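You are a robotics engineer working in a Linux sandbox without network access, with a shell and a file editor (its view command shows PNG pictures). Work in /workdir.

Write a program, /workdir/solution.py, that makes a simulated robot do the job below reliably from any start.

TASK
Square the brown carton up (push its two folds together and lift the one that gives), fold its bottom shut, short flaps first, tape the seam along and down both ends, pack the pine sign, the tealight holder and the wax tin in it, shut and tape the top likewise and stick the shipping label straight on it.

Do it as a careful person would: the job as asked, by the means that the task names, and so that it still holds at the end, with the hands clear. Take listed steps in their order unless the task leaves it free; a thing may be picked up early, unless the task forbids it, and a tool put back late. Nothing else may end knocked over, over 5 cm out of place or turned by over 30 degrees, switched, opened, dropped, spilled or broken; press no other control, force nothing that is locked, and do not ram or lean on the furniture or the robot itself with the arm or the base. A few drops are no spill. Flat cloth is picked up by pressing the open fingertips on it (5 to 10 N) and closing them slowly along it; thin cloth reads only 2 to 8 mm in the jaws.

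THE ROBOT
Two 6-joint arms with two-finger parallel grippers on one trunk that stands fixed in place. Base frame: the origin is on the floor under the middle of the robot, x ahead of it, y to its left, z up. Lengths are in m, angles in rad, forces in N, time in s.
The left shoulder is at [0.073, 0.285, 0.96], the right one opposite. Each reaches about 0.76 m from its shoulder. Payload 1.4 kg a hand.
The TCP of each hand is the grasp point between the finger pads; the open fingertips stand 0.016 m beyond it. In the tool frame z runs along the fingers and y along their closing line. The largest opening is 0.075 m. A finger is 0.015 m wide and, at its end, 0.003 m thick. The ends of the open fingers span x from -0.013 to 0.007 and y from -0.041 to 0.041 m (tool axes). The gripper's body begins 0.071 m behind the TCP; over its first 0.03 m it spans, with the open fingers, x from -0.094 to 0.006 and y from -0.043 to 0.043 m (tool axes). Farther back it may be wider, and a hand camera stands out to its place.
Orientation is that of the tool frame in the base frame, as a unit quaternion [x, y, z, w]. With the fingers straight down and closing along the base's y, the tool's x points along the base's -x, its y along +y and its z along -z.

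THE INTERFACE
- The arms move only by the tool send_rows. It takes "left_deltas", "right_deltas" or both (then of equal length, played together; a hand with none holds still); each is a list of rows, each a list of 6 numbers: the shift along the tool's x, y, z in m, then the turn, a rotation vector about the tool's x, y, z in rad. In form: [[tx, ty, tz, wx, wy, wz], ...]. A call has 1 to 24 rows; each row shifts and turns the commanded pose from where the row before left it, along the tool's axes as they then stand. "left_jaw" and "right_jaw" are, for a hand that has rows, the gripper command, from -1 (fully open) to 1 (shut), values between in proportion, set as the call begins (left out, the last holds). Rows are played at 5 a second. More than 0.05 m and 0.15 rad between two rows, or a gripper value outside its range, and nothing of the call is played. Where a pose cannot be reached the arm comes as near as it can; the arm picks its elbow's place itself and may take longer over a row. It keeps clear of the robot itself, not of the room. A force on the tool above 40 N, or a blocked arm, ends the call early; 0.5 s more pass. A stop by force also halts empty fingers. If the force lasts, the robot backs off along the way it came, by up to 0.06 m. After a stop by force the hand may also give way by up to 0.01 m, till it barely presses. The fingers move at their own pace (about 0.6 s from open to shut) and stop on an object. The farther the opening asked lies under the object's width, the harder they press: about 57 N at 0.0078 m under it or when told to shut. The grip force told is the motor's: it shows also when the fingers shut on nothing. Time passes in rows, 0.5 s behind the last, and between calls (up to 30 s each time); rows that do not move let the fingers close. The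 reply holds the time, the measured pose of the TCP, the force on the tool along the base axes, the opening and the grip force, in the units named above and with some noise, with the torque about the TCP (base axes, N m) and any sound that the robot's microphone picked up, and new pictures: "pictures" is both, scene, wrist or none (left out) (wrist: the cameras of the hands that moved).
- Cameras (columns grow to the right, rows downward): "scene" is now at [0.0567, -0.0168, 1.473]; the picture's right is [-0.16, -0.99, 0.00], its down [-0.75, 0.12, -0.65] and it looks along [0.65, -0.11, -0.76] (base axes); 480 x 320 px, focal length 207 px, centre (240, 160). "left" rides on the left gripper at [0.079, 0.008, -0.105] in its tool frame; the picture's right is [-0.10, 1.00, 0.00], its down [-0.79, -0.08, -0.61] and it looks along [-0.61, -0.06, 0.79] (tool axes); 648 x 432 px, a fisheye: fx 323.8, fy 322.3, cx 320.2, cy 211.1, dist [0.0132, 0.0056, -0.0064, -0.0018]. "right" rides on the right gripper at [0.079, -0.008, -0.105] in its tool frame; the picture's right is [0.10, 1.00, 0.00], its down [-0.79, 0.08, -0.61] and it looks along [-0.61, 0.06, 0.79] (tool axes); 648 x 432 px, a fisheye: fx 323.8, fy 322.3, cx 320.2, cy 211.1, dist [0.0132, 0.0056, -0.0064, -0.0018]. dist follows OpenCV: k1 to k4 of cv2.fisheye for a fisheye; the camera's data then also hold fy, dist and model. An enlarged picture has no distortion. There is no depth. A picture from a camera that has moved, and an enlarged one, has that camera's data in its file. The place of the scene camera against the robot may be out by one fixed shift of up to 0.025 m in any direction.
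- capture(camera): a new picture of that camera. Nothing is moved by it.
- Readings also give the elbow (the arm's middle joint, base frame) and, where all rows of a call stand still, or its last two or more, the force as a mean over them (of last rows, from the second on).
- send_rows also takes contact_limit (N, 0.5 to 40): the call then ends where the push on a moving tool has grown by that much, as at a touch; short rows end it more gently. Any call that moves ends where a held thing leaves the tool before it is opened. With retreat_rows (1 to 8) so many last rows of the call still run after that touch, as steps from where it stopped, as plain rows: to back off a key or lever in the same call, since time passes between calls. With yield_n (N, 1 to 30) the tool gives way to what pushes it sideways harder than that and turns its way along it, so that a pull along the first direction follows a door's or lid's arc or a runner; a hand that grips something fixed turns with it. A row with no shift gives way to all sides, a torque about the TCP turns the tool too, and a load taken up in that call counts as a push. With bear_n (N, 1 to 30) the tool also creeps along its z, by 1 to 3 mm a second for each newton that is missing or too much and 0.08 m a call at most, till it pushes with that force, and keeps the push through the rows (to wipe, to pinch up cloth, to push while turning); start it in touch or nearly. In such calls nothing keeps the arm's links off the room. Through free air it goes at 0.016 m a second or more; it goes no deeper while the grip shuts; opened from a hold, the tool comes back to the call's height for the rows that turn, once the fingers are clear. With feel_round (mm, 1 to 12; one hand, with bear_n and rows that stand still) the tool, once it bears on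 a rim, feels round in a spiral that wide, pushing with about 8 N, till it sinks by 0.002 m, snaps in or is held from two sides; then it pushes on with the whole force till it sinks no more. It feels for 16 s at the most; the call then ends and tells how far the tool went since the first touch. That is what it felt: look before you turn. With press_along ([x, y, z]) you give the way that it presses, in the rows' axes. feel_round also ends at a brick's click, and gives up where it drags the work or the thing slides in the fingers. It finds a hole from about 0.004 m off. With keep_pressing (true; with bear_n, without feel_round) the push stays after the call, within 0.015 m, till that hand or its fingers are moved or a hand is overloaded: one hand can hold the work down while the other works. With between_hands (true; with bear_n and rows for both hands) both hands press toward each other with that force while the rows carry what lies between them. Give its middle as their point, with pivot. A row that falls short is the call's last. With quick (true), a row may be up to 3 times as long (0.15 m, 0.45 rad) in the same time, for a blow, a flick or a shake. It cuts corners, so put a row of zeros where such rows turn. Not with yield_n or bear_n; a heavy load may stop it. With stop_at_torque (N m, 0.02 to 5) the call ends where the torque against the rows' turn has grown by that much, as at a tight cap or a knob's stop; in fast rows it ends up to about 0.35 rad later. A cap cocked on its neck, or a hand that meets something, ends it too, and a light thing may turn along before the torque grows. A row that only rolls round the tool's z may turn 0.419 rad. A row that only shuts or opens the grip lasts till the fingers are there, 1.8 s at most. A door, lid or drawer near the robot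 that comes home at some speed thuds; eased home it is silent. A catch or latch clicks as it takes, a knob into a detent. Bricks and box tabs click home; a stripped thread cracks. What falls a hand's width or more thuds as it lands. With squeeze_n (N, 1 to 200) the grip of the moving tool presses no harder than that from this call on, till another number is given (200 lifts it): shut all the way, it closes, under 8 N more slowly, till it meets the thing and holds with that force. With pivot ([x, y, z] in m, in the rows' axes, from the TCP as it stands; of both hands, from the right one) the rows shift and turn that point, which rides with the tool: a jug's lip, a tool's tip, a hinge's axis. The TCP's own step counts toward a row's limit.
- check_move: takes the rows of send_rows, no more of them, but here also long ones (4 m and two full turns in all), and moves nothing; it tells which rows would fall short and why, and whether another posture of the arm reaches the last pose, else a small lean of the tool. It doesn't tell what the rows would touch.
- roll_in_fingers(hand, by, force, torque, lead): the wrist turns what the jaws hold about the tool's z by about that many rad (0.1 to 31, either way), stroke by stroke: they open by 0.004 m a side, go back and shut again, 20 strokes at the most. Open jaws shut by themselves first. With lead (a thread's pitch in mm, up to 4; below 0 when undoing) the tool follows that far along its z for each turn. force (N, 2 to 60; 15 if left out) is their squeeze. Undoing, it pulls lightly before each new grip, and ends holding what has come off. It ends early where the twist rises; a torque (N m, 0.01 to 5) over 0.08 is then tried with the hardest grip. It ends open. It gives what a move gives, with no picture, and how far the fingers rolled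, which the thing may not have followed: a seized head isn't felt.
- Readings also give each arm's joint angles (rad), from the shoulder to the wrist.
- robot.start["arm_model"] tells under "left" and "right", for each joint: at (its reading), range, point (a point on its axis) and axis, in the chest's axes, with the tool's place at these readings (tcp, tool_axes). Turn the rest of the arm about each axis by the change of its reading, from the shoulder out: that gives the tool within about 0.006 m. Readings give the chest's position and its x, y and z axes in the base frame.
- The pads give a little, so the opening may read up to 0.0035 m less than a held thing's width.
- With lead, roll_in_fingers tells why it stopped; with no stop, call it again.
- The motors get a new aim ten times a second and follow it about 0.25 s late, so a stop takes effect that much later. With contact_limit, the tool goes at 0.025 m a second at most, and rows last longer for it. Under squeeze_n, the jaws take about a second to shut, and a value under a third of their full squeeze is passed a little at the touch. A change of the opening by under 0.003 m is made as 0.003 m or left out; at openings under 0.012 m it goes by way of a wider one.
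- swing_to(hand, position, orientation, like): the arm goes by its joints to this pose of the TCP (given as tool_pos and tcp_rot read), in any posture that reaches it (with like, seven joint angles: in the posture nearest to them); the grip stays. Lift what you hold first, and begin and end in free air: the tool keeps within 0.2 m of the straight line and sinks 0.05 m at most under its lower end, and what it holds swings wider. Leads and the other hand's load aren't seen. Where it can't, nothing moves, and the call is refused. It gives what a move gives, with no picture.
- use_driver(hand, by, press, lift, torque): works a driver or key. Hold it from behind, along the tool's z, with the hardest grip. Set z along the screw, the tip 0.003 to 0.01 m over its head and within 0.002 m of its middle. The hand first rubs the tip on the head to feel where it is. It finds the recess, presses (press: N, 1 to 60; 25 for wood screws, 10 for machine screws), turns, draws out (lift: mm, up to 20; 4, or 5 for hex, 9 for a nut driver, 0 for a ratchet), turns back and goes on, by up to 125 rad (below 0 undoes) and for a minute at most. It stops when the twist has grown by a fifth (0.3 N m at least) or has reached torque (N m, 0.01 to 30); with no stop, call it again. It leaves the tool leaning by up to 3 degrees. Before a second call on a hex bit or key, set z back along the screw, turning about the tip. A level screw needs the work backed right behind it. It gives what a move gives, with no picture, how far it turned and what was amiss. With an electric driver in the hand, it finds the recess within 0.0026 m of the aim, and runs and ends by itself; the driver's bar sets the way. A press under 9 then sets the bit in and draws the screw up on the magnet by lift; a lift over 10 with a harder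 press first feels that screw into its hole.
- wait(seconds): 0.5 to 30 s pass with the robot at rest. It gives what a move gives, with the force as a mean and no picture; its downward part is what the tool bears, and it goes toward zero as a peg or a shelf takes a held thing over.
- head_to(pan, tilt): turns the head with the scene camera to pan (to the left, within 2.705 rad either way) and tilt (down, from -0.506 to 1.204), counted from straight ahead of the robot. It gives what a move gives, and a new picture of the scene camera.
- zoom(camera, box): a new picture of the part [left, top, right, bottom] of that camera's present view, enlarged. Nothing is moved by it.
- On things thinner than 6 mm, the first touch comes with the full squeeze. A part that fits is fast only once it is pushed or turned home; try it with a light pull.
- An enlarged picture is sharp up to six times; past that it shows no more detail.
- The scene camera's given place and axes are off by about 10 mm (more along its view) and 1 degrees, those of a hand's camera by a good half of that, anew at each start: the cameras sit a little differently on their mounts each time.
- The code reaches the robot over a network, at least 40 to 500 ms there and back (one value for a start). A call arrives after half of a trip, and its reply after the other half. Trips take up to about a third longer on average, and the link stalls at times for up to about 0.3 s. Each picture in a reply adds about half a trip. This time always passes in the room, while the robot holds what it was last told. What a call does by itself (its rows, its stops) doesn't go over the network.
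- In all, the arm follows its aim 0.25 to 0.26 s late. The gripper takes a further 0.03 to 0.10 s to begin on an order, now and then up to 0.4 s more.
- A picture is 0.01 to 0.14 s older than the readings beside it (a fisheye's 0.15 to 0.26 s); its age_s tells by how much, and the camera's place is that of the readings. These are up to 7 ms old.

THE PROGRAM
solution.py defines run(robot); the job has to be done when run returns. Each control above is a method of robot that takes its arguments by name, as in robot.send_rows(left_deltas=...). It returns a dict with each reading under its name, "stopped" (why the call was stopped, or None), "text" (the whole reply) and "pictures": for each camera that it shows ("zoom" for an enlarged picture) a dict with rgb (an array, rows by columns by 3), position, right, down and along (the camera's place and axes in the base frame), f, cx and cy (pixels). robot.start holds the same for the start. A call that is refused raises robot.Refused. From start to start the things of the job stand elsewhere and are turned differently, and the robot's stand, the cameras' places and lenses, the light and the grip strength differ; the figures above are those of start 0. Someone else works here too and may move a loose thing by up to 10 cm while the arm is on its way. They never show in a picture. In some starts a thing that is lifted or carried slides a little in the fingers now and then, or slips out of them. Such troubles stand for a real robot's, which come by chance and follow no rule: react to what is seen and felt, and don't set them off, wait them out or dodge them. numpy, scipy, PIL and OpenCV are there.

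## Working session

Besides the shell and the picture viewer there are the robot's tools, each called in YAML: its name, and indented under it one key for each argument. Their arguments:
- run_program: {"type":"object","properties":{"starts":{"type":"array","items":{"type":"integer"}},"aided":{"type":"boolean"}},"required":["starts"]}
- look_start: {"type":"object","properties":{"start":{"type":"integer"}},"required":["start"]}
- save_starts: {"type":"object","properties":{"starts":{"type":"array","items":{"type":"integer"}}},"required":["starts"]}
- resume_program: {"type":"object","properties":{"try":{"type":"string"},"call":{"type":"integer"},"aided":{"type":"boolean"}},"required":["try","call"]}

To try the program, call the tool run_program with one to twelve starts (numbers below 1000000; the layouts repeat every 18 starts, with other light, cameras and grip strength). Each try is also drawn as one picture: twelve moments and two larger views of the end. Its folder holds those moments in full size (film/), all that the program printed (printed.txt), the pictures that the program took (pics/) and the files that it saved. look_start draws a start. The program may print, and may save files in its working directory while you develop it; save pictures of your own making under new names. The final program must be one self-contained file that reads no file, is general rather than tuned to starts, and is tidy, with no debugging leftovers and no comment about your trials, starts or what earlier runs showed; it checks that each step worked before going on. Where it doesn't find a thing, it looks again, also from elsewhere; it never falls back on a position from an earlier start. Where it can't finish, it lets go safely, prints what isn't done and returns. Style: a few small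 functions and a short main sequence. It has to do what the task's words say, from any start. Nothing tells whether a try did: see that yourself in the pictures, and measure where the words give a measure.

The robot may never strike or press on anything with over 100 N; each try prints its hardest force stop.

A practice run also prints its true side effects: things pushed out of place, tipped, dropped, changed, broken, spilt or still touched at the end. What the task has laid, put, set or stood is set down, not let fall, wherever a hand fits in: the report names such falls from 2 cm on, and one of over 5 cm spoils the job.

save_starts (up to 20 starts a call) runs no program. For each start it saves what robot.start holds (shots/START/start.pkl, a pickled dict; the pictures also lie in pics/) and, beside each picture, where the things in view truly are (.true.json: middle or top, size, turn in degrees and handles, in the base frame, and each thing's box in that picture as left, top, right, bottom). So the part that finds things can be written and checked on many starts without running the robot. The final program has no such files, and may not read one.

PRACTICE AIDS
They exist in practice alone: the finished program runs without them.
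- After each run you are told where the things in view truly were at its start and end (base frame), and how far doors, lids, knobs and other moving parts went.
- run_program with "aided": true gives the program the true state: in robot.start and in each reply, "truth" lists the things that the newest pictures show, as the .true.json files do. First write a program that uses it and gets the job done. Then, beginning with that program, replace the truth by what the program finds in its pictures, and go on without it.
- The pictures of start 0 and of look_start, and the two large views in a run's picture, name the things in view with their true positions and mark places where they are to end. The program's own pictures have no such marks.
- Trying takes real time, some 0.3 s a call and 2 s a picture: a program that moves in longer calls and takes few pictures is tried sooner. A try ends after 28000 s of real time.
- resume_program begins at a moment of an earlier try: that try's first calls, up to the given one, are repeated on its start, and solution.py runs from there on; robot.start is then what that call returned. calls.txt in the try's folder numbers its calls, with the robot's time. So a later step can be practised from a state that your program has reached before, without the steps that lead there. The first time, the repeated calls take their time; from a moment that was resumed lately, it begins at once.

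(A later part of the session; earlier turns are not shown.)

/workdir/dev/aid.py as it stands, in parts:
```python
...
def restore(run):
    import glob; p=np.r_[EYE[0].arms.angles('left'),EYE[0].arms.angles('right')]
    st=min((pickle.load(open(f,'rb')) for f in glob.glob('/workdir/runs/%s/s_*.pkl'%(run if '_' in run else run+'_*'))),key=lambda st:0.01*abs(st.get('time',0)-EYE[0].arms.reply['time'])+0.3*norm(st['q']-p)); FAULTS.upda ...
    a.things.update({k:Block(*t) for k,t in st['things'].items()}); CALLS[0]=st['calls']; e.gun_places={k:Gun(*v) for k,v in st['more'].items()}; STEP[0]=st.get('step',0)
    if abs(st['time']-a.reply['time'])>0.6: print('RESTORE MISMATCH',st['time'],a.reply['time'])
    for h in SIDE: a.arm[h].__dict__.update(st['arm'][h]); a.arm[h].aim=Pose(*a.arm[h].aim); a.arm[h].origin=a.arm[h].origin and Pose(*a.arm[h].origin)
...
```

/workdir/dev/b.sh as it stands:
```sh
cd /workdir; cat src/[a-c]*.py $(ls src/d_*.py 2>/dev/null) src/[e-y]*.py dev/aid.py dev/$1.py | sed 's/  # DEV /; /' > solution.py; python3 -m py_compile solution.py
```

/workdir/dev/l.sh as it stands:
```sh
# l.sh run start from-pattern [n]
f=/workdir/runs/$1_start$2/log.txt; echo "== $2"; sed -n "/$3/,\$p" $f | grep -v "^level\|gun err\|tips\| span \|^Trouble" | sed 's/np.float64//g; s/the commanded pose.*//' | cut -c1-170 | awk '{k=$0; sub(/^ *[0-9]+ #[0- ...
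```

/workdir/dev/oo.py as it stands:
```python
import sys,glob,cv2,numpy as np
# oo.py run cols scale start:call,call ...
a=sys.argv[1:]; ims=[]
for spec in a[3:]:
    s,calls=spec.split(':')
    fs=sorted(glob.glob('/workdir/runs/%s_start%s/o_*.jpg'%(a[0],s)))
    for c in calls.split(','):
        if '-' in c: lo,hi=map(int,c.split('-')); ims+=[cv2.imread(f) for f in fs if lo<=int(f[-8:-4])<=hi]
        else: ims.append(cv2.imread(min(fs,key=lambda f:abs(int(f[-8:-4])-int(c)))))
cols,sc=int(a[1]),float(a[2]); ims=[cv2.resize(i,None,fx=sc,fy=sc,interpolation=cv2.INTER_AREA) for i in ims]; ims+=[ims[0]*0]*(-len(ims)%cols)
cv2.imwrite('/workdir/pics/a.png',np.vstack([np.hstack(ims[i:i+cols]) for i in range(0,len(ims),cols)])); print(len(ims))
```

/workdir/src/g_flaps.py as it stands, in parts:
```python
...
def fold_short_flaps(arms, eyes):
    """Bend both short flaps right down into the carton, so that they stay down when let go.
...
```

run_program:
  starts: [0,3,4,9,10,14]
  aided: true

```text
start 0: the program ran to its end; ended at 831 s after 450 calls; force stops 0; side effects: none; picture: runs/147_start0/film.png
truly, at the start (base frame, m): pine sign middle [0.582, -0.487, 0.764], turned -94.0 degrees; brown carton inside top [0.386, -0.092, 0.818], turned -93.0 degrees; tealight holder middle [0.458, -0.525, 0.775], turned -100.0 degrees; wax tin middle [0.468, -0.427, 0.769], turned -96.0 degrees; shipping label middle [0.628, 0.351, 0.83], turned -87.0 degrees; brown carton left bottom flap middle [0.347, -0.06, 0.748], turned to 0.0 degrees (shut 90.0, open 0.0); brown carton front bottom flap middle [0.341, -0.09, 0.742], turned to 0.0 degrees (shut 90.0, open 0.0); brown carton left wall middle [0.432, -0.064, 0.748], turned to 2.0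 degrees (shut 90.0, open 0.0); brown carton back bottom flap middle [0.334, -0.239, 0.751], turned to 0.0 degrees (shut 90.0, open 0.0); brown carton left top flap middle [0.516, -0.068, 0.748], turned to 0.0 degrees (shut 90.0, open 0.0); brown carton right bottom flap middle [0.337, -0.27, 0.744], turned to -0.0 degrees (shut 90.0, open 0.0); brown carton front top flap middle [0.519, -0.098, 0.742], turned to 0.0 degrees (shut 90.0, open 0.0); brown carton back wall middle [0.423, -0.244, 0.751], turned to 178.0 degrees (shut 90.0, open 0.0); red work board middle [0.513, -0.48, 0.747], turned -96.0 degrees; brown carton back top flap middle [0.512, -0.248, 0.751], turned to 0.0 degrees (shut 90.0, open 0.0); red tape gun middle [0.562, 0.208, 0.784], turned 3.0 degrees
truly, at the end (base frame, m): brown carton middle [0.459, -0.08, 0.792], turned -89.0 degrees; pine sign middle [0.417, -0.077, 0.757], turned -90.0 degrees; tealight holder middle [0.364, -0.067, 0.766], turned -90.0 degrees; wax tin middle [0.468, -0.427, 0.769], turned -96.0 degrees; shipping label middle [0.628, 0.351, 0.83], turned -87.0 degrees; red work board middle [0.513, -0.48, 0.747], turned -96.0 degrees; brown carton right top flap middle [0.385, -0.204, 0.874], turned to -26.3 degrees (shut 90.0, open 0.0); brown carton right wall middle [0.384, -0.187, 0.793], turned to 90.9 degrees (shut 90.0, open 0.0); brown carton right bottom flap middle [0.384, -0.149, 0.746], turned to 89.8 degrees (shut 90.0, open 0.0); red tape gun middle [0.456, 0.393, 0.784], turned -82.0 degrees; brown carton front top flap middle [0.461, -0.08, 0.881], turned to -1.4 degrees (shut 90.0, open 0.0); brown carton front bottom flap middle [0.42, -0.081, 0.742], turned to 89.5 degrees (shut 90.0, open 0.0);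 brown carton back bottom flap middle [0.343, -0.08, 0.743], turned to 90.1 degrees (shut 90.0, open 0.0); brown carton back top flap middle [0.307, -0.08, 0.882], turned to 1.1 degrees (shut 90.0, open 0.0); brown carton back wall middle [0.305, -0.08, 0.794], turned to 89.1 degrees (shut 90.0, open 0.0); carton leaflet middle [0.736, -0.133, 0.873], turned -92.0 degrees
truly, parts that move: brown carton left bottom flap turns from 90 (shut) to 0 (open) degrees: 0 at the start, -43.6 to 172 on the way, 89.8 at the end; brown carton front bottom flap turns from 90 (shut) to 0 (open) degrees: 0 at the start, -2.2 to 90.6 on the way, 89.5 at the end; brown carton left wall turns from 90 (shut) to 0 (open) degrees: 2 at the start, 2 to 135 on the way, 90.9 at the end; brown carton back bottom flap turns from 90 (shut) to 0 (open) degrees: 0 at the start, -12.7 to 90.8 on the way, 90.1 at the end; brown carton left top flap turns from 90 (shut) to 0 (open) degrees: 0 at the start, -69.3 to 2.8 on the way, -25.9 at the end; brown carton right bottom flap turns from 90 (shut) to 0 (open) degrees: -0 at the start, -44.2 to 172 on the way, 89.8 at the end; brown carton front top flap turns from 90 (shut) to 0 (open) degrees: 0 at the start, -2.4 to 13.6 on the way, -1.4 at the end; brown carton back wall turns from 90 (shut) to 0 (open) degrees: 178 at the start, 45 to 178 on the way, 89.1 at the end
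#173 T turn_to>stand_up>approach>carton_place>carton>find_carton: the carton is not found
#431 T pack>pick_good>approach><lambda>>good: the wax tin is not found
#448 T pack>pick_good>approach><lambda>>good: the wax tin is not found
FAILED step 11 #449

start 3: the program ran to its end; ended at 984 s after 514 calls; force stops 0; side effects: order carton front top is still touched; order carton back top is still touched; picture: runs/147_start3/film.png
truly, at the start (base frame, m): pine sign middle [0.529, -0.335, 0.764], turned -68.0 degrees; brown carton inside top [0.348, 0.069, 0.818], turned -96.0 degrees; tealight holder middle [0.433, -0.423, 0.775], turned -74.0 degrees; wax tin middle [0.399, -0.331, 0.769], turned -70.0 degrees; shipping label middle [0.569, 0.495, 0.83], turned -93.0 degrees; brown carton back bottom flap middle [0.289, -0.076, 0.751], turned to 0.0 degrees (shut 90.0, open 0.0); brown carton left bottom flap middle [0.311, 0.103, 0.748], turned to 0.0 degrees (shut 90.0, open 0.0); brown carton front bottom flap middle [0.304, 0.074, 0.742], turned to 0.0 degrees (shut 90.0, open 0.0); brown carton back wall middle [0.378, -0.084, 0.751], turned to 178.0 degrees (shut 90.0, open 0.0); brown carton left wall middle [0.396, 0.095, 0.748], turned to 2.0 degrees (shut 90.0, open 0.0); brown carton back top flap middle [0.466, -0.093, 0.751], turned to 0.0 degrees (shut 90.0, open 0.0); brown carton left top flap middle [0.48, 0.086, 0.748], turned to 0.0 degrees (shut 90.0, open 0.0); brown carton front top flap middle [0.481, 0.056, 0.742], turned to 0.0 degrees (shut 90.0, open 0.0); red work board middle [0.463, -0.359, 0.747], turned -70.0 degrees; carton leaflet middle [0.689, 0.014, 0.873], turned -91.0 degrees; red tape gun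 middle [0.491, 0.358, 0.784], turned -3.0 degrees
truly, at the end (base frame, m): brown carton middle [0.416, 0.007, 0.792], turned -125.0 degrees; pine sign middle [0.375, 0.026, 0.757], turned 55.0 degrees; tealight holder middle [0.329, 0.076, 0.765], turned 53.0 degrees; wax tin middle [0.378, 0.032, 0.78], turned 55.0 degrees; shipping label middle [0.569, 0.495, 0.83], turned -93.0 degrees; brown carton left top flap middle [0.393, 0.105, 0.838], turned to 91.0 degrees (shut 90.0, open 0.0); brown carton front top flap middle [0.387, 0.027, 0.857], turned to 68.7 degrees (shut 90.0, open 0.0); brown carton back top flap middle [0.319, 0.069, 0.843], turned to 90.2 degrees (shut 90.0, open 0.0); brown carton right top flap middle [0.312, -0.006, 0.839], turned to 89.9 degrees (shut 90.0, open 0.0); brown carton left wall middle [0.414, 0.136, 0.792], turned to 88.1 degrees (shut 90.0, open 0.0); brown carton back wall middle [0.288, 0.091, 0.792], turned to 91.9 degrees (shut 90.0, open 0.0); brown carton left bottom flap middle [0.393, 0.105, 0.745], turned to 89.7 degrees (shut 90.0, open 0.0); brown carton right wall middle [0.291, -0.038, 0.792], turned to 88.1 degrees (shut 90.0, open 0.0); brown carton front bottom flap middle [0.385, 0.029, 0.742], turned to 90.0 degrees (shut 90.0, open 0.0); brown carton back bottom flap middle [0.319, 0.069, 0.742], turned to 90.0 degrees (shut 90.0, open 0.0); brown carton right bottom flap middle [0.312, -0.006, 0.745], turned to 89.7 degrees (shut 90.0, open 0.0)
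truly, parts that move: brown carton back bottom flap turns from 90 (shut) to 0 (open) degrees: 0 at the start, -10.1 to 90.4 on the way, 90 at the end; brown carton left bottom flap turns from 90 (shut) to 0 (open) degrees: 0 at the start, -44 to 172 on the way, 89.7 at the end; brown carton front bottom flap turns from 90 (shut) to 0 (open) degrees: 0 at the start, -0.9 to 90.5 on the way, 90 at the end; brown carton back wall turns from 90 (shut) to 0 (open) degrees: 178 at the start, 45 to 178 on the way, 91.9 at the end; brown carton left wall turns from 90 (shut) to 0 (open) degrees: 2 at the start, 2 to 135 on the way, 88.1 at the end; brown carton back top flap turns from 90 (shut) to 0 (open) degrees: 0 at the start, 0 to 90.4 on the way, 90.2 at the end; brown carton left top flap turns from 90 (shut) to 0 (open) degrees: 0 at the start, -69.4 to 171.2 on the way, 91 at the end; brown carton front top flap turns from 90 (shut) to 0 (open) degrees: 0 at the start, -2.6 to 90.4 on the way, 68.7 at the end
#460 T seal: the tack does not hold
#512 T seal>fold_long_flaps>play: the arm was stopped: stopped in row 4 (right hand): the arm was blocked; the commanded pose is now the measure
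FAILED step 13 #513

start 4: the program ran to its end; ended at 1062 s after 500 calls; force stops 0; side effects: order carton front top is still touched; picture: runs/147_start4/film.png
truly, at the start (base frame, m): pine sign middle [0.517, -0.491, 0.764], turned -33.0 degrees; brown carton inside top [0.453, -0.12, 0.818], turned -94.0 degrees; tealight holder middle [0.49, -0.618, 0.775], turned -39.0 degrees; wax tin middle [0.409, -0.562, 0.769], turned -35.0 degrees; shipping label middle [0.588, 0.34, 0.83], turned -95.0 degrees; brown carton left bottom flap middle [0.415, -0.087, 0.748], turned to 0.0 degrees (shut 90.0, open 0.0); brown carton front bottom flap middle [0.409, -0.117, 0.742], turned to 0.0 degrees (shut 90.0, open 0.0); brown carton left wall middle [0.499, -0.093, 0.748], turned to 2.0 degrees (shut 90.0, open 0.0); brown carton back bottom flap middle [0.399, -0.266, 0.751], turned to 0.0 degrees (shut 90.0, open 0.0); red work board middle [0.477, -0.548, 0.747], turned -35.0 degrees; brown carton right bottom flap middle [0.4, -0.297, 0.744], turned to -0.0 degrees (shut 90.0, open 0.0); brown carton left top flap middle [0.584, -0.099, 0.748], turned to 0.0 degrees (shut 90.0, open 0.0); brown carton back wall middle [0.487, -0.272, 0.751], turned to 178.0 degrees (shut 90.0, open 0.0); red tape gun middle [0.504, 0.207, 0.784], turned -5.0 degrees; black work board middle [0.516, 0.274, 0.747], turned -95.0 degrees
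truly, at the end (base frame, m): brown carton middle [0.509, -0.055, 0.793], turned -120.0 degrees; pine sign middle [0.472, -0.039, 0.757], turned 59.0 degrees; tealight holder middle [0.409, -0.002, 0.764], turned -30.0 degrees; wax tin middle [0.47, -0.037, 0.78], turned 62.0 degrees; shipping label middle [0.588, 0.34, 0.83], turned -95.0 degrees; brown carton front top flap middle [0.493, -0.046, 0.877], turned to 29.2 degrees (shut 90.0, open 0.0); brown carton back top flap middle [0.4, 0.003, 0.866], turned to 53.4 degrees (shut 90.0, open 0.0); brown carton right top flap middle [0.407, -0.078, 0.839], turned to 90.1 degrees (shut 90.0, open 0.0); brown carton left top flap middle [0.476, 0.041, 0.837], turned to 93.1 degrees (shut 90.0, open 0.0); brown carton back wall middle [0.374, 0.018, 0.793], turned to 91.4 degrees (shut 90.0, open 0.0); brown carton right wall middle [0.389, -0.111, 0.793], turned to 88.6 degrees (shut 90.0, open 0.0); brown carton left wall middle [0.494, 0.075, 0.792], turned to 88.6 degrees (shut 90.0, open 0.0); brown carton right bottom flap middle [0.407, -0.078, 0.746], turned to 89.7 degrees (shut 90.0, open 0.0); brown carton front bottom flap middle [0.476, -0.036, 0.742], turned to 89.9 degrees (shut 90.0, open 0.0); brown carton back bottom flap middle [0.407, -0.001, 0.742], turned to 89.9 degrees (shut 90.0, open 0.0); brown carton left bottom flap middle [0.476, 0.041, 0.746], turned to 89.7 degrees (shut 90.0, open 0.0)
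truly, parts that move: brown carton left bottom flap turns from 90 (shut) to 0 (open) degrees: 0 at the start, -43.9 to 172 on the way, 89.7 at the end; brown carton front bottom flap turns from 90 (shut) to 0 (open) degrees: 0 at the start, 0 to 90.9 on the way, 89.9 at the end; brown carton left wall turns from 90 (shut) to 0 (open) degrees: 2 at the start, 2 to 135 on the way, 88.6 at the end; brown carton back bottom flap turns from 90 (shut) to 0 (open) degrees: 0 at the start, -13.1 to 91 on the way, 89.9 at the end; brown carton right bottom flap turns from 90 (shut) to 0 (open) degrees: -0 at the start, -44.8 to 172 on the way, 89.7 at the end; brown carton left top flap turns from 90 (shut) to 0 (open) degrees: 0 at the start, -69.3 to 172 on the way, 93.1 at the end; brown carton back wall turns from 90 (shut) to 0 (open) degrees: 178 at the start, 45 to 178 on the way, 91.4 at the end; brown carton front top flap turns from 90 (shut) to 0 (open) degrees: 0 at the start, -2.4 to 90.6 on the way, 29.2 at the end
#460 T seal>sight_gun>held_gun>held_gun: the tape gun is not seen in the hand
#498 T seal>fold_long_flaps>fold>play: the arm was stopped: stopped in row 4 (right hand): the arm was blocked; the commanded pose is now the measure
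FAILED step 13 #499

start 9: the program ran to its end; ended at 487 s after 258 calls; force stops 0; side effects: none; picture: runs/147_start9/film.png
truly, at the start (base frame, m): pine sign middle [0.41, -0.355, 0.764], turned 16.0 degrees; brown carton inside top [0.332, -0.01, 0.818], turned -88.0 degrees; tealight holder middle [0.489, -0.459, 0.775], turned 10.0 degrees; wax tin middle [0.394, -0.484, 0.769], turned 14.0 degrees; shipping label middle [0.566, 0.392, 0.83], turned -89.0 degrees; brown carton left bottom flap middle [0.29, 0.019, 0.748], turned to 0.0 degrees (shut 90.0, open 0.0); brown carton back bottom flap middle [0.293, -0.161, 0.751], turned to 0.0 degrees (shut 90.0, open 0.0); brown carton back wall middle [0.381, -0.158, 0.751], turned to 178.0 degrees (shut 90.0, open 0.0); brown carton front bottom flap middle [0.288, -0.012, 0.742], turned to 0.0 degrees (shut 90.0, open 0.0); brown carton left wall middle [0.375, 0.022, 0.748], turned to 2.0 degrees (shut 90.0, open 0.0); brown carton back top flap middle [0.47, -0.155, 0.751], turned to 0.0 degrees (shut 90.0, open 0.0); brown carton left top flap middle [0.46, 0.024, 0.748], turned to 0.0 degrees (shut 90.0, open 0.0); brown carton front top flap middle [0.465, -0.006, 0.742], turned to 0.0 degrees (shut 90.0, open 0.0); red work board middle [0.428, -0.423, 0.747], turned 14.0 degrees; red tape gun middle [0.496, 0.252, 0.784], turned 1.0 degrees; carton leaflet middle [0.68, -0.112, 0.873], turned -88.0 degrees
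truly, at the end (base frame, m): brown carton middle [0.251, 0.126, 0.866], turned -148.0 degrees; pine sign middle [0.411, -0.355, 0.764], turned 16.0 degrees; brown carton inside top [0.292, 0.061, 0.911], turned -148.0 degrees; tealight holder middle [0.489, -0.459, 0.775], turned 10.0 degrees; wax tin middle [0.394, -0.484, 0.769], turned 14.0 degrees; shipping label middle [0.566, 0.393, 0.83], turned -90.0 degrees; brown carton back bottom flap middle [0.329, 0.013, 0.952], turned to 24.5 degrees (shut 90.0, open 0.0); brown carton right bottom flap middle [0.235, 0.027, 0.911], turned to 92.7 degrees (shut 90.0, open 0.0); brown carton front bottom flap middle [0.267, 0.1, 0.94], turned to 52.9 degrees (shut 90.0, open 0.0); brown carton left bottom flap middle [0.353, 0.098, 0.911], turned to 93.6 degrees (shut 90.0, open 0.0); brown carton back wall middle [0.338, -0.001, 0.866], turned to 87.8 degrees (shut 90.0, open 0.0); brown carton right wall middle [0.204, 0.005, 0.866], turned to 92.2 degrees (shut 90.0, open 0.0); brown carton left wall middle [0.385, 0.119, 0.866], turned to 92.2 degrees (shut 90.0, open 0.0); brown carton right top flap middle [0.204, 0.005, 0.782], turned to 0.1 degrees (shut 90.0, open 0.0); brown carton back top flap middle [0.338, -0.001, 0.778], turned to -0.9 degrees (shut 90.0, open 0.0); brown carton front top flap middle [0.251, 0.125, 0.778], turned to 0.6 degrees (shut 90.0, open 0.0)
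truly, parts that move: brown carton left bottom flap turns from 90 (shut) to 0 (open) degrees: 0 at the start, -44 to 172 on the way, 93.6 at the end; brown carton back bottom flap turns from 90 (shut) to 0 (open) degrees: 0 at the start, -12.2 to 47.4 on the way, 24.5 at the end; brown carton back wall turns from 90 (shut) to 0 (open) degrees: 178 at the start, 45 to 178 on the way, 87.8 at the end; brown carton front bottom flap turns from 90 (shut) to 0 (open) degrees: 0 at the start, -2.5 to 90.4 on the way, 52.9 at the end; brown carton left wall turns from 90 (shut) to 0 (open) degrees: 2 at the start, 2 to 135 on the way, 92.2 at the end; brown carton back top flap turns from 90 (shut) to 0 (open) degrees: 0 at the start, -2.8 to 1.5 on the way, -0.9 at the end; brown carton left top flap turns from 90 (shut) to 0 (open) degrees: 0 at the start, 0 to 2.7 on the way, 1.5 at the end; brown carton front top flap turns from 90 (shut) to 0 (open) degrees: 0 at the start, -0.2 to 7.9 on the way, 0.6 at the end
#239 T seal>fold_long_flaps: the long flaps are not shut
#256 T seal>fold_long_flaps>tow>approach>carton_place>carton>find_carton: the carton is not found
FAILED step 6 #257

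start 10: the program ran to its end; ended at 440 s after 240 calls; force stops 0; side effects: none; picture: runs/147_start10/film.png
truly, at the start (base frame, m): pine sign middle [0.325, -0.369, 0.764], turned 123.0 degrees; brown carton inside top [0.357, 0.189, 0.818], turned -96.0 degrees; tealight holder middle [0.402, -0.265, 0.775], turned 117.0 degrees; wax tin middle [0.452, -0.349, 0.769], turned 121.0 degrees; shipping label middle [0.493, 0.548, 0.83], turned -93.0 degrees; brown carton left bottom flap middle [0.32, 0.223, 0.748], turned to 0.0 degrees (shut 90.0, open 0.0); brown carton left wall middle [0.405, 0.214, 0.748], turned to 2.0 degrees (shut 90.0, open 0.0); brown carton front bottom flap middle [0.313, 0.194, 0.742], turned to 0.0 degrees (shut 90.0, open 0.0); brown carton left top flap middle [0.489, 0.205, 0.748], turned to 0.0 degrees (shut 90.0, open 0.0); red tape gun middle [0.414, 0.412, 0.784], turned -3.0 degrees; brown carton front top flap middle [0.49, 0.175, 0.742], turned to 0.0 degrees (shut 90.0, open 0.0); brown carton back bottom flap middle [0.297, 0.045, 0.751], turned to 0.0 degrees (shut 90.0, open 0.0); brown carton back wall middle [0.386, 0.035, 0.751], turned to 178.0 degrees (shut 90.0, open 0.0); brown carton back top flap middle [0.474, 0.026, 0.751], turned to 0.0 degrees (shut 90.0, open 0.0); black work board middle [0.424, 0.48, 0.747], turned -93.0 degrees; carton leaflet middle [0.643, 0.098, 0.873], turned -90.0 degrees
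truly, at the end (base frame, m): brown carton middle [0.291, -0.13, 0.866], turned -48.0 degrees; pine sign middle [0.321, -0.386, 0.764], turned 118.0 degrees; brown carton inside top [0.348, -0.078, 0.911], turned -48.0 degrees; tealight holder middle [0.314, -0.243, 0.768], turned 81.0 degrees; wax tin middle [0.449, -0.376, 0.769], turned 116.0 degrees; shipping label middle [0.493, 0.548, 0.83], turned -93.0 degrees; red tape gun middle [0.361, 0.512, 0.784], turned -71.0 degrees; black work board middle [0.424, 0.48, 0.747], turned -93.0 degrees; red work board middle [0.384, -0.356, 0.747], turned 116.0 degrees; brown carton right bottom flap middle [0.437, -0.207, 0.951], turned to -1.1 degrees (shut 90.0, open 0.0); label feeder middle [0.519, 0.547, 0.792], turned -93.0 degrees; brown carton front bottom flap middle [0.29, -0.13, 0.955], turned to -1.3 degrees (shut 90.0, open 0.0); brown carton right wall middle [0.438, -0.206, 0.866], turned to 49.5 degrees (shut 90.0, open 0.0); brown carton right top flap middle [0.437, -0.206, 0.782], turned to 0.1 degrees (shut 90.0, open 0.0); brown carton front top flap middle [0.291, -0.13, 0.778], turned to 0.4 degrees (shut 90.0, open 0.0); brown carton back bottom flap middle [0.445, -0.122, 0.955], turned to -3.2 degrees (shut 90.0, open 0.0)
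truly, parts that move: brown carton left bottom flap turns from 90 (shut) to 0 (open) degrees: 0 at the start, -44.2 to 8.2 on the way, -0.5 at the end; brown carton left wall turns from 90 (shut) to 0 (open) degrees: 2 at the start, 2 to 135 on the way, 49.5 at the end; brown carton front bottom flap turns from 90 (shut) to 0 (open) degrees: 0 at the start, -8.2 to 1.5 on the way, -1.3 at the end; brown carton left top flap turns from 90 (shut) to 0 (open) degrees: 0 at the start, -0.5 to 1.5 on the way, -0.5 at the end; brown carton front top flap turns from 90 (shut) to 0 (open) degrees: 0 at the start, -3.3 to 4.3 on the way, 0.4 at the end; brown carton back bottom flap turns from 90 (shut) to 0 (open) degrees: 0 at the start, -8.7 to 0.9 on the way, -3.2 at the end; brown carton back wall turns from 90 (shut) to 0 (open) degrees: 178 at the start, 45 to 178 on the way, 130.5 at the end; brown carton back top flap turns from 90 (shut) to 0 (open) degrees: 0 at the start, -0.1 to 1.6 on the way, 0.3 at the end
#227 T fold_short_flaps>carton>find_carton: the carton is not found
#238 T take_stock>find_carton: the carton is not found
FAILED step 5 #239

start 14: the program ran to its end; ended at 831 s after 411 calls; force stops 0; side effects: none; picture: runs/147_start14/film.png
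truly, at the start (base frame, m): pine sign middle [0.267, -0.421, 0.764], turned 57.0 degrees; brown carton inside top [0.285, -0.005, 0.818], turned -90.0 degrees; tealight holder middle [0.394, -0.45, 0.775], turned 51.0 degrees; wax tin middle [0.337, -0.53, 0.769], turned 55.0 degrees; shipping label middle [0.405, 0.357, 0.83], turned -90.0 degrees; brown carton left bottom flap middle [0.245, 0.025, 0.748], turned to 0.0 degrees (shut 90.0, open 0.0); brown carton left wall middle [0.33, 0.025, 0.748], turned to 2.0 degrees (shut 90.0, open 0.0); brown carton front bottom flap middle [0.241, -0.005, 0.742], turned to 0.0 degrees (shut 90.0, open 0.0); brown carton left top flap middle [0.415, 0.025, 0.748], turned to 0.0 degrees (shut 90.0, open 0.0); brown carton front top flap middle [0.419, -0.005, 0.742], turned to 0.0 degrees (shut 90.0, open 0.0); brown carton right bottom flap middle [0.245, -0.185, 0.744], turned to -0.0 degrees (shut 90.0, open 0.0); brown carton back bottom flap middle [0.241, -0.155, 0.751], turned to 0.0 degrees (shut 90.0, open 0.0); red tape gun middle [0.333, 0.217, 0.784], turned 0.0 degrees; brown carton back wall middle [0.33, -0.155, 0.751], turned to 178.0 degrees (shut 90.0, open 0.0); red work board middle [0.324, -0.462, 0.747], turned 55.0 degrees; brown carton back top flap middle [0.419, -0.155, 0.751], turned to 0.0 degrees (shut 90.0, open 0.0)
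truly, at the end (base frame, m): brown carton middle [0.272, -0.037, 0.866], turned -93.0 degrees; pine sign middle [0.267, -0.421, 0.764], turned 57.0 degrees; brown carton inside top [0.349, -0.04, 0.911], turned -93.0 degrees; tealight holder middle [0.394, -0.45, 0.775], turned 51.0 degrees; wax tin middle [0.337, -0.53, 0.769], turned 55.0 degrees; shipping label middle [0.405, 0.357, 0.83], turned -90.0 degrees; brown carton left wall middle [0.354, 0.069, 0.866], turned to 91.6 degrees (shut 90.0, open 0.0); brown carton right wall middle [0.344, -0.145, 0.866], turned to 91.6 degrees (shut 90.0, open 0.0); brown carton left bottom flap middle [0.353, 0.031, 0.91], turned to 95.4 degrees (shut 90.0, open 0.0); brown carton right bottom flap middle [0.344, -0.107, 0.908], turned to 97.7 degrees (shut 90.0, open 0.0); brown carton left top flap middle [0.354, 0.068, 0.782], turned to 0.4 degrees (shut 90.0, open 0.0); brown carton front bottom flap middle [0.31, -0.039, 0.917], turned to 90.4 degrees (shut 90.0, open 0.0); brown carton right top flap middle [0.344, -0.144, 0.782], turned to 1.1 degrees (shut 90.0, open 0.0); brown carton back bottom flap middle [0.387, -0.038, 0.917], turned to 90.5 degrees (shut 90.0, open 0.0); brown carton front top flap middle [0.272, -0.037, 0.778], turned to 0.9 degrees (shut 90.0, open 0.0); brown carton back wall middle [0.426, -0.039, 0.866], turned to 88.4 degrees (shut 90.0, open 0.0)
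truly, parts that move: brown carton left bottom flap turns from 90 (shut) to 0 (open) degrees: 0 at the start, -44.3 to 172 on the way, 95.4 at the end; brown carton left wall turns from 90 (shut) to 0 (open) degrees: 2 at the start, 2 to 135 on the way, 91.6 at the end; brown carton front bottom flap turns from 90 (shut) to 0 (open) degrees: 0 at the start, -0.9 to 90.6 on the way, 90.4 at the end; brown carton left top flap turns from 90 (shut) to 0 (open) degrees: 0 at the start, 0 to 0.5 on the way, 0.4 at the end; brown carton front top flap turns from 90 (shut) to 0 (open) degrees: 0 at the start, 0 to 12.3 on the way, 0.9 at the end; brown carton right bottom flap turns from 90 (shut) to 0 (open) degrees: -0 at the start, -44.3 to 172 on the way, 97.7 at the end; brown carton back bottom flap turns from 90 (shut) to 0 (open) degrees: 0 at the start, -6.4 to 90.6 on the way, 90.5 at the end; brown carton back wall turns from 90 (shut) to 0 (open) degrees: 178 at the start, 45 to 178 on the way, 88.4 at the end
#388 T turn_to>lay_down>approach>travel>play: the arm was stopped: out of reach
#409 T turn_to>lay_down>play: the arm was stopped: out of reach
FAILED step 7 #410
```

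```bash
cd /workdir && sh dev/l.sh 147 10 "STEP 2" 50; sh dev/l.sh 147 9 "STEP 5" 30
```

```text
== 10
 209 #118 STEP 2 squaring the carton up
 209 #119 > lay_out
 223 #127 BOX 0 (0.371 0.083) y-2 a2
 223 #127 > push_folds
 238 #136 BOX 0 (0.367 0.064) y-0 a5 TRUE 0 (0.370 0.062) y0 a2
 238 #136 > lay_out
 238 #137 BOX 0 (0.367 0.063) y-0 a5 TRUE 0 (0.370 0.062) y0 a2
 248 #144 BOX 0 (0.369 0.089) y-4 a10 TRUE 0 (0.375 0.090) y-2 a2
 248 #144 > push_folds
 248 #145 BOX 0 (0.369 0.089) y-5 a10 TRUE 0 (0.375 0.090) y-2 a2
 251 #147 BOX 0 (0.369 0.090) y-4 a10 TRUE 0 (0.375 0.090) y-2 a2
 267 #156 BOX 0 (0.377 0.081) y-2 a52
 278 #160 BOX 0 (0.383 -0.094) y0 a65
 294 #164 BOX 0 (0.390 -0.099) y4 a63
 294 #164 > press_over
 319 #173 BOX 0 (0.389 -0.107) y5 a90
 319 #173 STEP 3 standing it bottom up
 319 #174 > shift
{'left': (10, 45), 'right': (-24, 38)} [0.012, -0.012]
 334 #183 BOX 0 (0.383 -0.032) y-13 a90
 334 #183 > stand_up
((0.035, 40), (0.012145350287427803))
 365 #198 BOX 1 (0.361 0.029) y1 a82[ 2 -1  0 -1]
 365 #198 STEP 4 easing the short bottom flaps
 365 #198 > ease_short_flaps
 392 #212 STEP 5 folding the short bottom flaps
 392 #213 BOX 1 (0.377 0.027) y3 a87[  1  -1 -12 -12]
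 416 #226 BOX 1 (0.383 0.043) y5 a74[19 -3 83 97] TRUE 1 (0.398 -0.023) y2 a31[-4 -5  5  7] OFF 6 5 Q 0.95 0.06 0.74
 416 #227 BOX 1 (0.453 0.034) y2 a83[  8 -19  92  -8] TRUE 1 (0.397 -0.023) y2 a31[-4 -5  5  7] OFF 6 5 Q 0.92 0.08 0.61
#227 T fold_short_flaps>carton>find_carton: the carton is not found
 416 #228 > let_go
 433 #238 BOX 1 (0.516 -0.084) y43 a85[ 0 53 88 99] TRUE 1 (0.367 -0.126) y42 a50[-1 -3 88 -1] Q 1.00 0.07 0.55
#238 T take_stock>find_carton: the carton is not found
FAILED step 5 #239
== 9
 361 #185 STEP 5 folding the short bottom flaps
 361 #186 BOX 1 (0.381 0.032) y2 a88[  2  -2 -17 -12]
 388 #200 BOX 1 (0.394 0.033) y4 a88[-1 -3 98 95] TRUE 1 (0.394 0.031) y4 a87[ -1  -4 102 102]
 388 #200 STEP 6 shutting and taping the bottom
 388 #201 BOX 1 (0.394 0.033) y4 a88[-1 -3 98 95] TRUE 1 (0.394 0.031) y4 a87[ -1  -4 102 102]
 388 #201 > fold_long_flaps
 388 #201 > tow
 388 #202 BOX 1 (0.394 0.033) y4 a88[-1 -3 98 95] TRUE 1 (0.394 0.031) y4 a87[ -1  -4 102 102]
 394 #204 BOX 1 (0.394 0.033) y4 a88[-1 -3 98 95] TRUE 1 (0.394 0.030) y4 a87[ -1  -4 102 102]
 403 #210 BOX 1 (0.397 0.029) y-27 a92[ -1   1 109  93] TRUE 1 (0.393 0.025) y-27 a92[-1  1 94 93]
 405 #212 BOX 1 (0.390 0.032) y-28 a92[ -1  -4 109  94] TRUE 1 (0.385 0.028) y-27 a91[-1  1 94 93]
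 415 #216 BOX 1 (0.381 0.033) y-27 a88[-3 -9 95 84] TRUE 1 (0.378 0.031) y-27 a87[-1 29 94 93]
 433 #227 BOX 1 (0.379 0.034) y-29 a87[87 27 95 90]
 451 #238 BOX 1 (0.307 0.074) y-56 a96[ 54  27  87 -31] TRUE 1 (0.288 0.060) y-57 a88[53 24 94 93] Q 0.86 0.15 0.86
 451 #239 BOX 1 (0.289 0.063) y-57 a87[54 27 93 86] TRUE 1 (0.289 0.060) y-57 a88[53 24 94 93]
#239 T seal>fold_long_flaps: the long flaps are not shut
 451 #240 > let_go
     #241 REACH left [0.39  0.15  1.051] [-0.1  0.2  1.5  1.5 -0.8  2.1] [-0.03]
 469 #249 BOX 1 (0.295 0.066) y-58 a92[54 27 94 85]
 469 #251 > fold_long_flaps
 469 #251 > tow
 481 #255 BOX 1 (0.297 0.069) y-59 a92[54 27 95 85] TRUE 1 (0.294 0.062) y-58 a92[53 24 94 93] Q 0.40 0.11 0.48
 481 #256 BOX 1 (0.297 0.069) y-59 a92[54 27 95 85] TRUE 1 (0.294 0.062) y-58 a92[53 24 94 93] Q 0.40 0.10 0.47
#256 T seal>fold_long_flaps>tow>approach>carton_place>carton>find_carton: the carton is not found
FAILED step 6 #257
```

```bash
cd /workdir && sh dev/l.sh 147 3 "STEP 6" 100 | grep -v "> pick_g\|> stow\|> tow\|REACH" | cut -c1-130
```

```text
== 3
 369 #194 STEP 6 shutting and taping the bottom
 369 #195 > fold_long_flaps
 380 #202 BOX 1 (0.368 0.032) y-25 a89[ 0 -2 94 86] TRUE 1 (0.368 0.035) y-26 a90[-1 -2 94 92]
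 390 #206 BOX 1 (0.368 0.034) y-27 a90[-1 25 94 75] TRUE 1 (0.368 0.037) y-27 a90[-1 24 94 92]
 406 #217 BOX 1 (0.373 0.034) y-28 a88[86 24 94 87]
 424 #228 BOX 1 (0.371 0.036) y-28 a89[86 91 90 90]
 439 #237 BOX 1 (0.371 0.036) y-28 a89[86 91 87 90] TRUE 1 (0.369 0.039) y-28 a88[90 90 94 92]
 447 #240 held gun off [10. -4.  1.] [-1. -2.  3.] true [6. 2. 7.]
 447 #240 > tack
     #242 heard: rip
     #243 heard: rip
     #244 heard: snap
 459 #246 BOX 1 (0.371 0.036) y-28 a89[86 91 90 90]
 459 #247 BOX 1 (0.371 0.037) y-28 a90[90 90 90 90]
 472 #252 held gun off [-2. -0.  1.] [ 0.  1. -1.] true [-3.  6.  3.]
 472 #252 > run_strip
     #255 heard: rip
     #256 heard: rip
     #257 heard: rip
     #260 heard: rip
     #261 heard: rip
     #262 heard: rip
     #263 heard: rip
     #269 heard: rip
     #271 heard: rip
     #272 heard: rip
     #273 heard: snap
STRIP True
 555 #290 STEP 7 turning the carton upright
 555 #292 > shift
{'left': (38, 58, -90), 'right': (30, 70, 90)} [0.012, 0.012]
 570 #301 BOX 1 (0.380 0.032) y-1 a90[90 90 90 90]
 570 #301 > lay_down
{'left': (26, 35, -90), 'right': (26, 35, 90)} [0.012, 0.012]
 589 #311 BOX 2 (0.401 0.031) y-1 a90 TRUE 2 (0.400 0.031) y-1 a88
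 589 #311 > stand_up
 594 #313 BOX 2 (0.401 0.031) y-1 a90 TRUE 2 (0.400 0.031) y-1 a88
((0.035, 40), (0.01226564911031014))
 594 #314 BOX 2 (0.401 0.031) y-1 a90 TRUE 2 (0.400 0.031) y-1 a88
 624 #326 BOX 3 (0.368 0.032) y2 a90[ 4 -6  0  0]
 624 #326 STEP 8 opening it wide
 624 #326 > ease_short_flaps
 624 #327 BOX 3 (0.369 0.032) y2 a90[ 3 -3  0  0]
 654 #341 STEP 9 packing the pine sign
 665 #348 BOX 3 (0.381 -0.080) y-1 a90[  3  -3 -25 -25]
 694 #358 STEP 10 packing the tealight holder
     #373 the right forearm leant on something, up to 4 N
 732 #375 STEP 11 packing the wax tin
 771 #392 STEP 12 folding the short top flaps
 771 #393 BOX 3 (0.383 -0.079) y-1 a90[  4  -3 -24 -28] ?
 799 #408 BOX 3 (0.389 -0.085) y1 a90[ 0 -3 91 93]
 799 #408 STEP 13 shutting and taping the top
 799 #409 BOX 3 (0.389 -0.085) y1 a90[ 0 -3 88 93]
 799 #409 > fold_long_flaps
 811 #416 BOX 3 (0.378 0.029) y-25 a90[ 3 -4 96 89]
 821 #420 BOX 3 (0.383 0.036) y-27 a90[ 3 24 93 80] TRUE 3 (0.383 0.039) y-28 a88[ 1 25 91 88]
 837 #431 BOX 3 (0.384 0.034) y-28 a90[87 21 87 -7] TRUE 3 (0.385 0.038) y-29 a88[90 23 91 90]
 855 #442 BOX 3 (0.383 0.034) y-29 a90[85 91 83 87] TRUE 3 (0.384 0.038) y-29 a88[90 90 91 90]
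 871 #451 BOX 3 (0.383 0.034) y-29 a90[85 91 84 87] TRUE 3 (0.384 0.038) y-29 a88[90 90 91 90]
 878 #454 held gun off [16.  1. -1.] [ 1. -4.  3.] true [7. 3. 6.]
 878 #454 > tack
 891 #460 BOX 3 (0.382 0.032) y-29 a90[57 88 85 83] TRUE 3 (0.383 0.037) y-29 a88[53 53 91 89]
#460 T seal: the tack does not hold
 891 #461 > let_go
 917 #476 BOX 3 (0.382 0.033) y-28 a90[58 53 90 84] ?
 917 #478 BOX 3 (0.382 0.033) y-28 a90[61 53 91 81] ?
 917 #478 > fold_long_flaps
 929 #482 BOX 3 (0.382 0.035) y-29 a90[61 53 91 81] TRUE 3 (0.381 0.037) y-29 a88[55 53 91 89]
 936 #488 BOX 3 (0.378 0.030) y-28 a90[68 54 90 80] TRUE 3 (0.378 0.035) y-28 a88[68 55 91 89]
 951 #493 BOX 3 (0.385 0.025) y-27 a90[61 29 92 90] TRUE 3 (0.379 0.031) y-27 a88[53 32 91 89] OFF 4 -0
 967 #504 BOX 3 (0.374 0.029) y-27 a90[86 41 91 90]
#512 T seal>fold_long_flaps>play: the arm was stopped: stopped in row 4 (right hand): the arm was blocked; 
FAILED step 13 #513
```

```bash
cd /workdir && sh dev/l.sh 147 0 "STEP 2" 200 | grep -v "> pick_g\|> stow\|> tow\|REACH\|heard: rip" | cut -c1-120 | awk '/ T |Q 0|heard|held|STRIP|leant|^\{|^\(/'; sh dev/l.sh 147 4 "STEP 2" 200 | cut -c1-120 | awk '/ T |Q 0|heard: [^r]|held|STRIP|leant|^\{|^\(|> push/' | head -30; sh dev/l.sh 147 14 "STEP 6" 200 | grep -v "> pick_g\|> stow\|> tow\|heard: rip" | cut -c1-150 | head -60
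```

```text
{'left': (10, 45), 'right': (10, 45)} [0.012, 0.012]
((0.025, 30), (0.01961869090826878))
 312 #172 BOX 0 (0.404 -0.111) y7 a89 TRUE 0 (0.385 -0.110) y8 a91 OFF -15 -1 Q 0.77 0.06 0.91
 312 #173 BOX 0 (0.404 -0.111) y7 a89 TRUE 0 (0.385 -0.110) y8 a91 OFF -15 -1 Q 0.78 0.07 0.92
#173 T turn_to>stand_up>approach>carton_place>carton>find_carton: the carton is not found
{'left': (10, 45), 'right': (10, 45)} [0.012, 0.012]
((0.025, 30), 0.02)
 500 #281 held gun off [-3. -4. -1.] [-1.  0.  1.] true [ 1.  1. -1.]
     #285 heard: snap
 525 #293 held gun off [-3. -3.  0.] [-0.  1.  1.] true [ 3.  3. -2.]
     #313 heard: snap
STRIP False
{'left': (38, 58, -90), 'right': (30, 70, 90)} [0.012, 0.012]
{'left': (26, 35, -90), 'right': (26, 35, 90)} [0.012, 0.012]
{'left': (10, 38), 'right': (10, 38)} [0.006, 0.012]
((0.025, 30), 0.02)
     #421 the right forearm leant on something, up to 6 N
     #422 the right forearm leant on something, up to 6 N
     #423 the right forearm leant on something, up to 6 N
#431 T pack>pick_good>approach><lambda>>good: the wax tin is not found
#448 T pack>pick_good>approach><lambda>>good: the wax tin is not found
 257 #129 > push_folds
((0.035, 40), 0.02)
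 508 #246 held gun off [-3. -0. -3.] [ 1. -0.  0.] true [-4.  7. -2.]
     #250 heard: snap
 536 #258 held gun off [-1. -1. -3.] [ 0. -1.  0.] true [-4.  6. -1.]
     #280 heard: snap
STRIP True
{'left': (38, 58, -90), 'right': (30, 70, 90)} [0.012, 0.012]
{'left': (26, 35, -90), 'right': (26, 35, 90)} [0.012, 0.012]
((0.035, 40), 0.02)
     #378 the right forearm leant on something, up to 5 N
     #379 the right forearm leant on something, up to 5 N
#460 T seal>sight_gun>held_gun>held_gun: the tape gun is not seen in the hand
#498 T seal>fold_long_flaps>fold>play: the arm was stopped: stopped in row 4 (right hand): the arm was blocked; 
== 14
 582 #279 STEP 6 shutting and taping the bottom
 582 #280 > fold_long_flaps
 594 #287 BOX 1 (0.356 -0.014) y-27 a93[ 0  3 96 95]
 604 #291 BOX 1 (0.352 -0.012) y-28 a92[ 0 30 95 88] TRUE 1 (0.351 -0.011) y-27 a92[-1 27 94 98]
 621 #302 BOX 1 (0.354 -0.013) y-28 a91[87 27 93 92]
 640 #313 BOX 1 (0.340 -0.005) y-28 a92[87 91 86 90] TRUE 1 (0.338 -0.005) y-28 a92[90 90 95 98]
 656 #322 BOX 1 (0.340 -0.005) y-28 a92[87 91 86 86] TRUE 1 (0.338 -0.004) y-28 a92[90 90 95 98]
 664 #325 held gun off [ 20. -11.   1.] [-3. -6.  2.] true [ 18. -13.   2.]
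 664 #325 > tack
     #329 heard: snap
 677 #331 BOX 1 (0.339 -0.005) y-31 a92[87 92 24 90] TRUE 1 (0.337 -0.004) y-31 a92[90 90 95 98]
 677 #332 BOX 1 (0.339 -0.005) y-30 a90[90 90 90 90] TRUE 1 (0.337 -0.004) y-31 a92[90 90 95 98]
 691 #337 held gun off [-4.  3. -1.] [ 1.  1. -1.] true [-7.  2. -3.]
 691 #337 > run_strip
 716 #350 BOX 1 (0.340 -0.005) y-30 a90[90 90 90 90] TRUE 1 (0.337 -0.003) y-31 a92[90 90 94 98]
     #357 heard: snap
STRIP True
 776 #374 STEP 7 turning the carton upright
 776 #376 > shift
{'left': (30, 70, -90), 'right': (30, 85, 90)} [0.012, 0.012]
 783 #379 BOX 1 (0.340 -0.004) y-30 a90[90 90 90 90] TRUE 1 (0.337 -0.003) y-31 a92[90 91 97 98]
 794 #385 BOX 1 (0.351 -0.040) y-2 a90[90 90 90 90] TRUE 1 (0.349 -0.038) y-3 a92[90 90 95 98]
 794 #385 > lay_down
 794 #386 BOX 1 (0.351 -0.040) y-2 a90[90 90 90 90] TRUE 1 (0.349 -0.038) y-3 a92[90 90 95 98]
{'left': (26, 35, -90), 'right': (26, 35, 90)} [0.009, -0.019]
 794 #387 BOX 1 (0.352 -0.039) y-2 a90[90 90 90 90] TRUE 1 (0.349 -0.038) y-3 a92[90 90 95 98]
     #388 right hand  row 16 (row 16: the arm would meet the robot's body; short by 0.016 m and 0.07 rad)
#388 T turn_to>lay_down>approach>travel>play: the arm was stopped: out of reach
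 799 #389 > let_go
 814 #403 > lay_down
{'left': (26, 35, -90), 'right': (26, 35, 90)} [0.009, -0.019]
     #407 right hand  row 3 (row 3: the arm would meet the robot's body; short by 0.008 m and 0.017 rad)
 826 #408 BOX 1 (0.351 -0.039) y-2 a90[90 90 90 90] TRUE 1 (0.349 -0.038) y-3 a92[90 90 95 98]
     #409 right hand  row 1 (row 1: the arm would meet the robot's body; short by 0.015 m and 0.052 rad)
#409 T turn_to>lay_down>play: the arm was stopped: out of reach
FAILED step 7 #410
```

```bash
cd /workdir && python dev/oo.py 147 3 0.9 0:172,430,431 4:459,460 10:212,226,238 14:373; sh dev/l.sh 147 14 "STEP 1" 45 | grep -v "TRUE" | cut -c1-110 | tr '\n' ';' | sed 's/  */ /g'
```

```text
9
== 14; 207 #109 STEP 1 laying the tape gun aside; 207 #110 > pick_gun; 246 #125 STEP 2 squaring the carton up; 246 #126 > lay_out; 260 #134 BOX 0 (0.356 -0.035) y2 a2; 260 #134 > push_folds; 281 #146 BOX 0 (0.356 -0.035) y1 a53; 287 #149 BOX 0 (0.362 -0.095) y-1 a70; 304 #153 BOX 0 (0.360 -0.111) y-2 a68; 304 #153 > press_over; 329 #162 BOX 0 (0.358 -0.135) y-1 a93; 329 #162 STEP 3 standing it bottom up; 329 #163 > shift;{'left': (10, 45), 'right': (-12, 38)} [0.012, 0.012]; 345 #172 BOX 0 (0.351 -0.133) y-18 a79; 345 #173 > press_over; 370 #182 > press_over; 395 #191 > press_over; 419 #200 > press_over; 444 #209 BOX 0 (0.338 -0.160) y-15 a93; 444 #210 > shift;{'left': (10, 45), 'right': (-12, 38)} [0.012, 0.012]; 459 #219 BOX 0 (0.349 -0.131) y-20 a80; 459 #220 > press_over; 484 #229 BOX 0 (0.339 -0.156) y-19 a93; 484 #230 > shift;{'left': (10, 45), 'right': (-24, 38)} [0.012, 0.009]; 499 #239 BOX 0 (0.347 -0.131) y-20 a89; 499 #239 > stand_up;((0.025, 30), (0.0011616109502209215)); 531 #254 BOX 1 (0.343 -0.011) y-1 a86[ 3 -2 -1 0]; 531 #254 STEP 4 easing the short bottom flaps; 531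 #254 > ease_short_flaps; 555 #265 STEP 5 folding the short bottom flaps; 555 #266 BOX 1 (0.350 -0.009) y1 a89[ 2 -1 -12 -12]; 582 #279 BOX 1 (0.352 -0.009) y1 a89[ 0 -1 93 96]; 582 #279 STEP 6 shutting and taping the bottom; 582 #280 > fold_long_flaps;
```

View /workdir/pics/a.png

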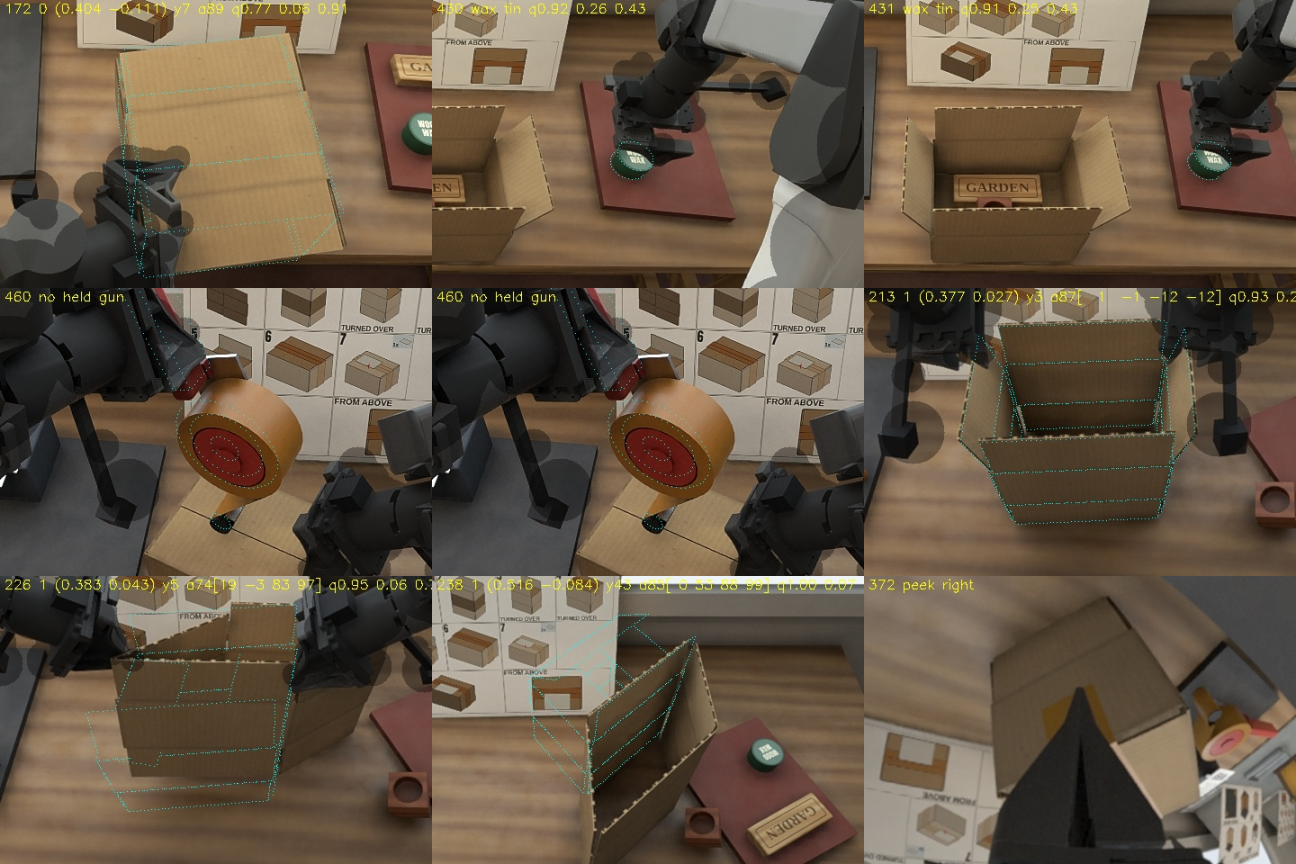

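```bash
cd /workdir && cat > dev/m3.py <<'E'
TRACE={'fold_short_flaps','reach'}; SHOW='zoom'; SPLIT=1; LOCAL=True
def main(arms,eyes):
    restore('147')
    fold_short_flaps(arms,eyes)
E
sh dev/b.sh m3; ls runs/147_start10/s_2*
```

```text
runs/147_start10/s_212.pkl
runs/147_start10/s_227.pkl
runs/147_start10/s_228.pkl
runs/147_start10/s_238.pkl
```

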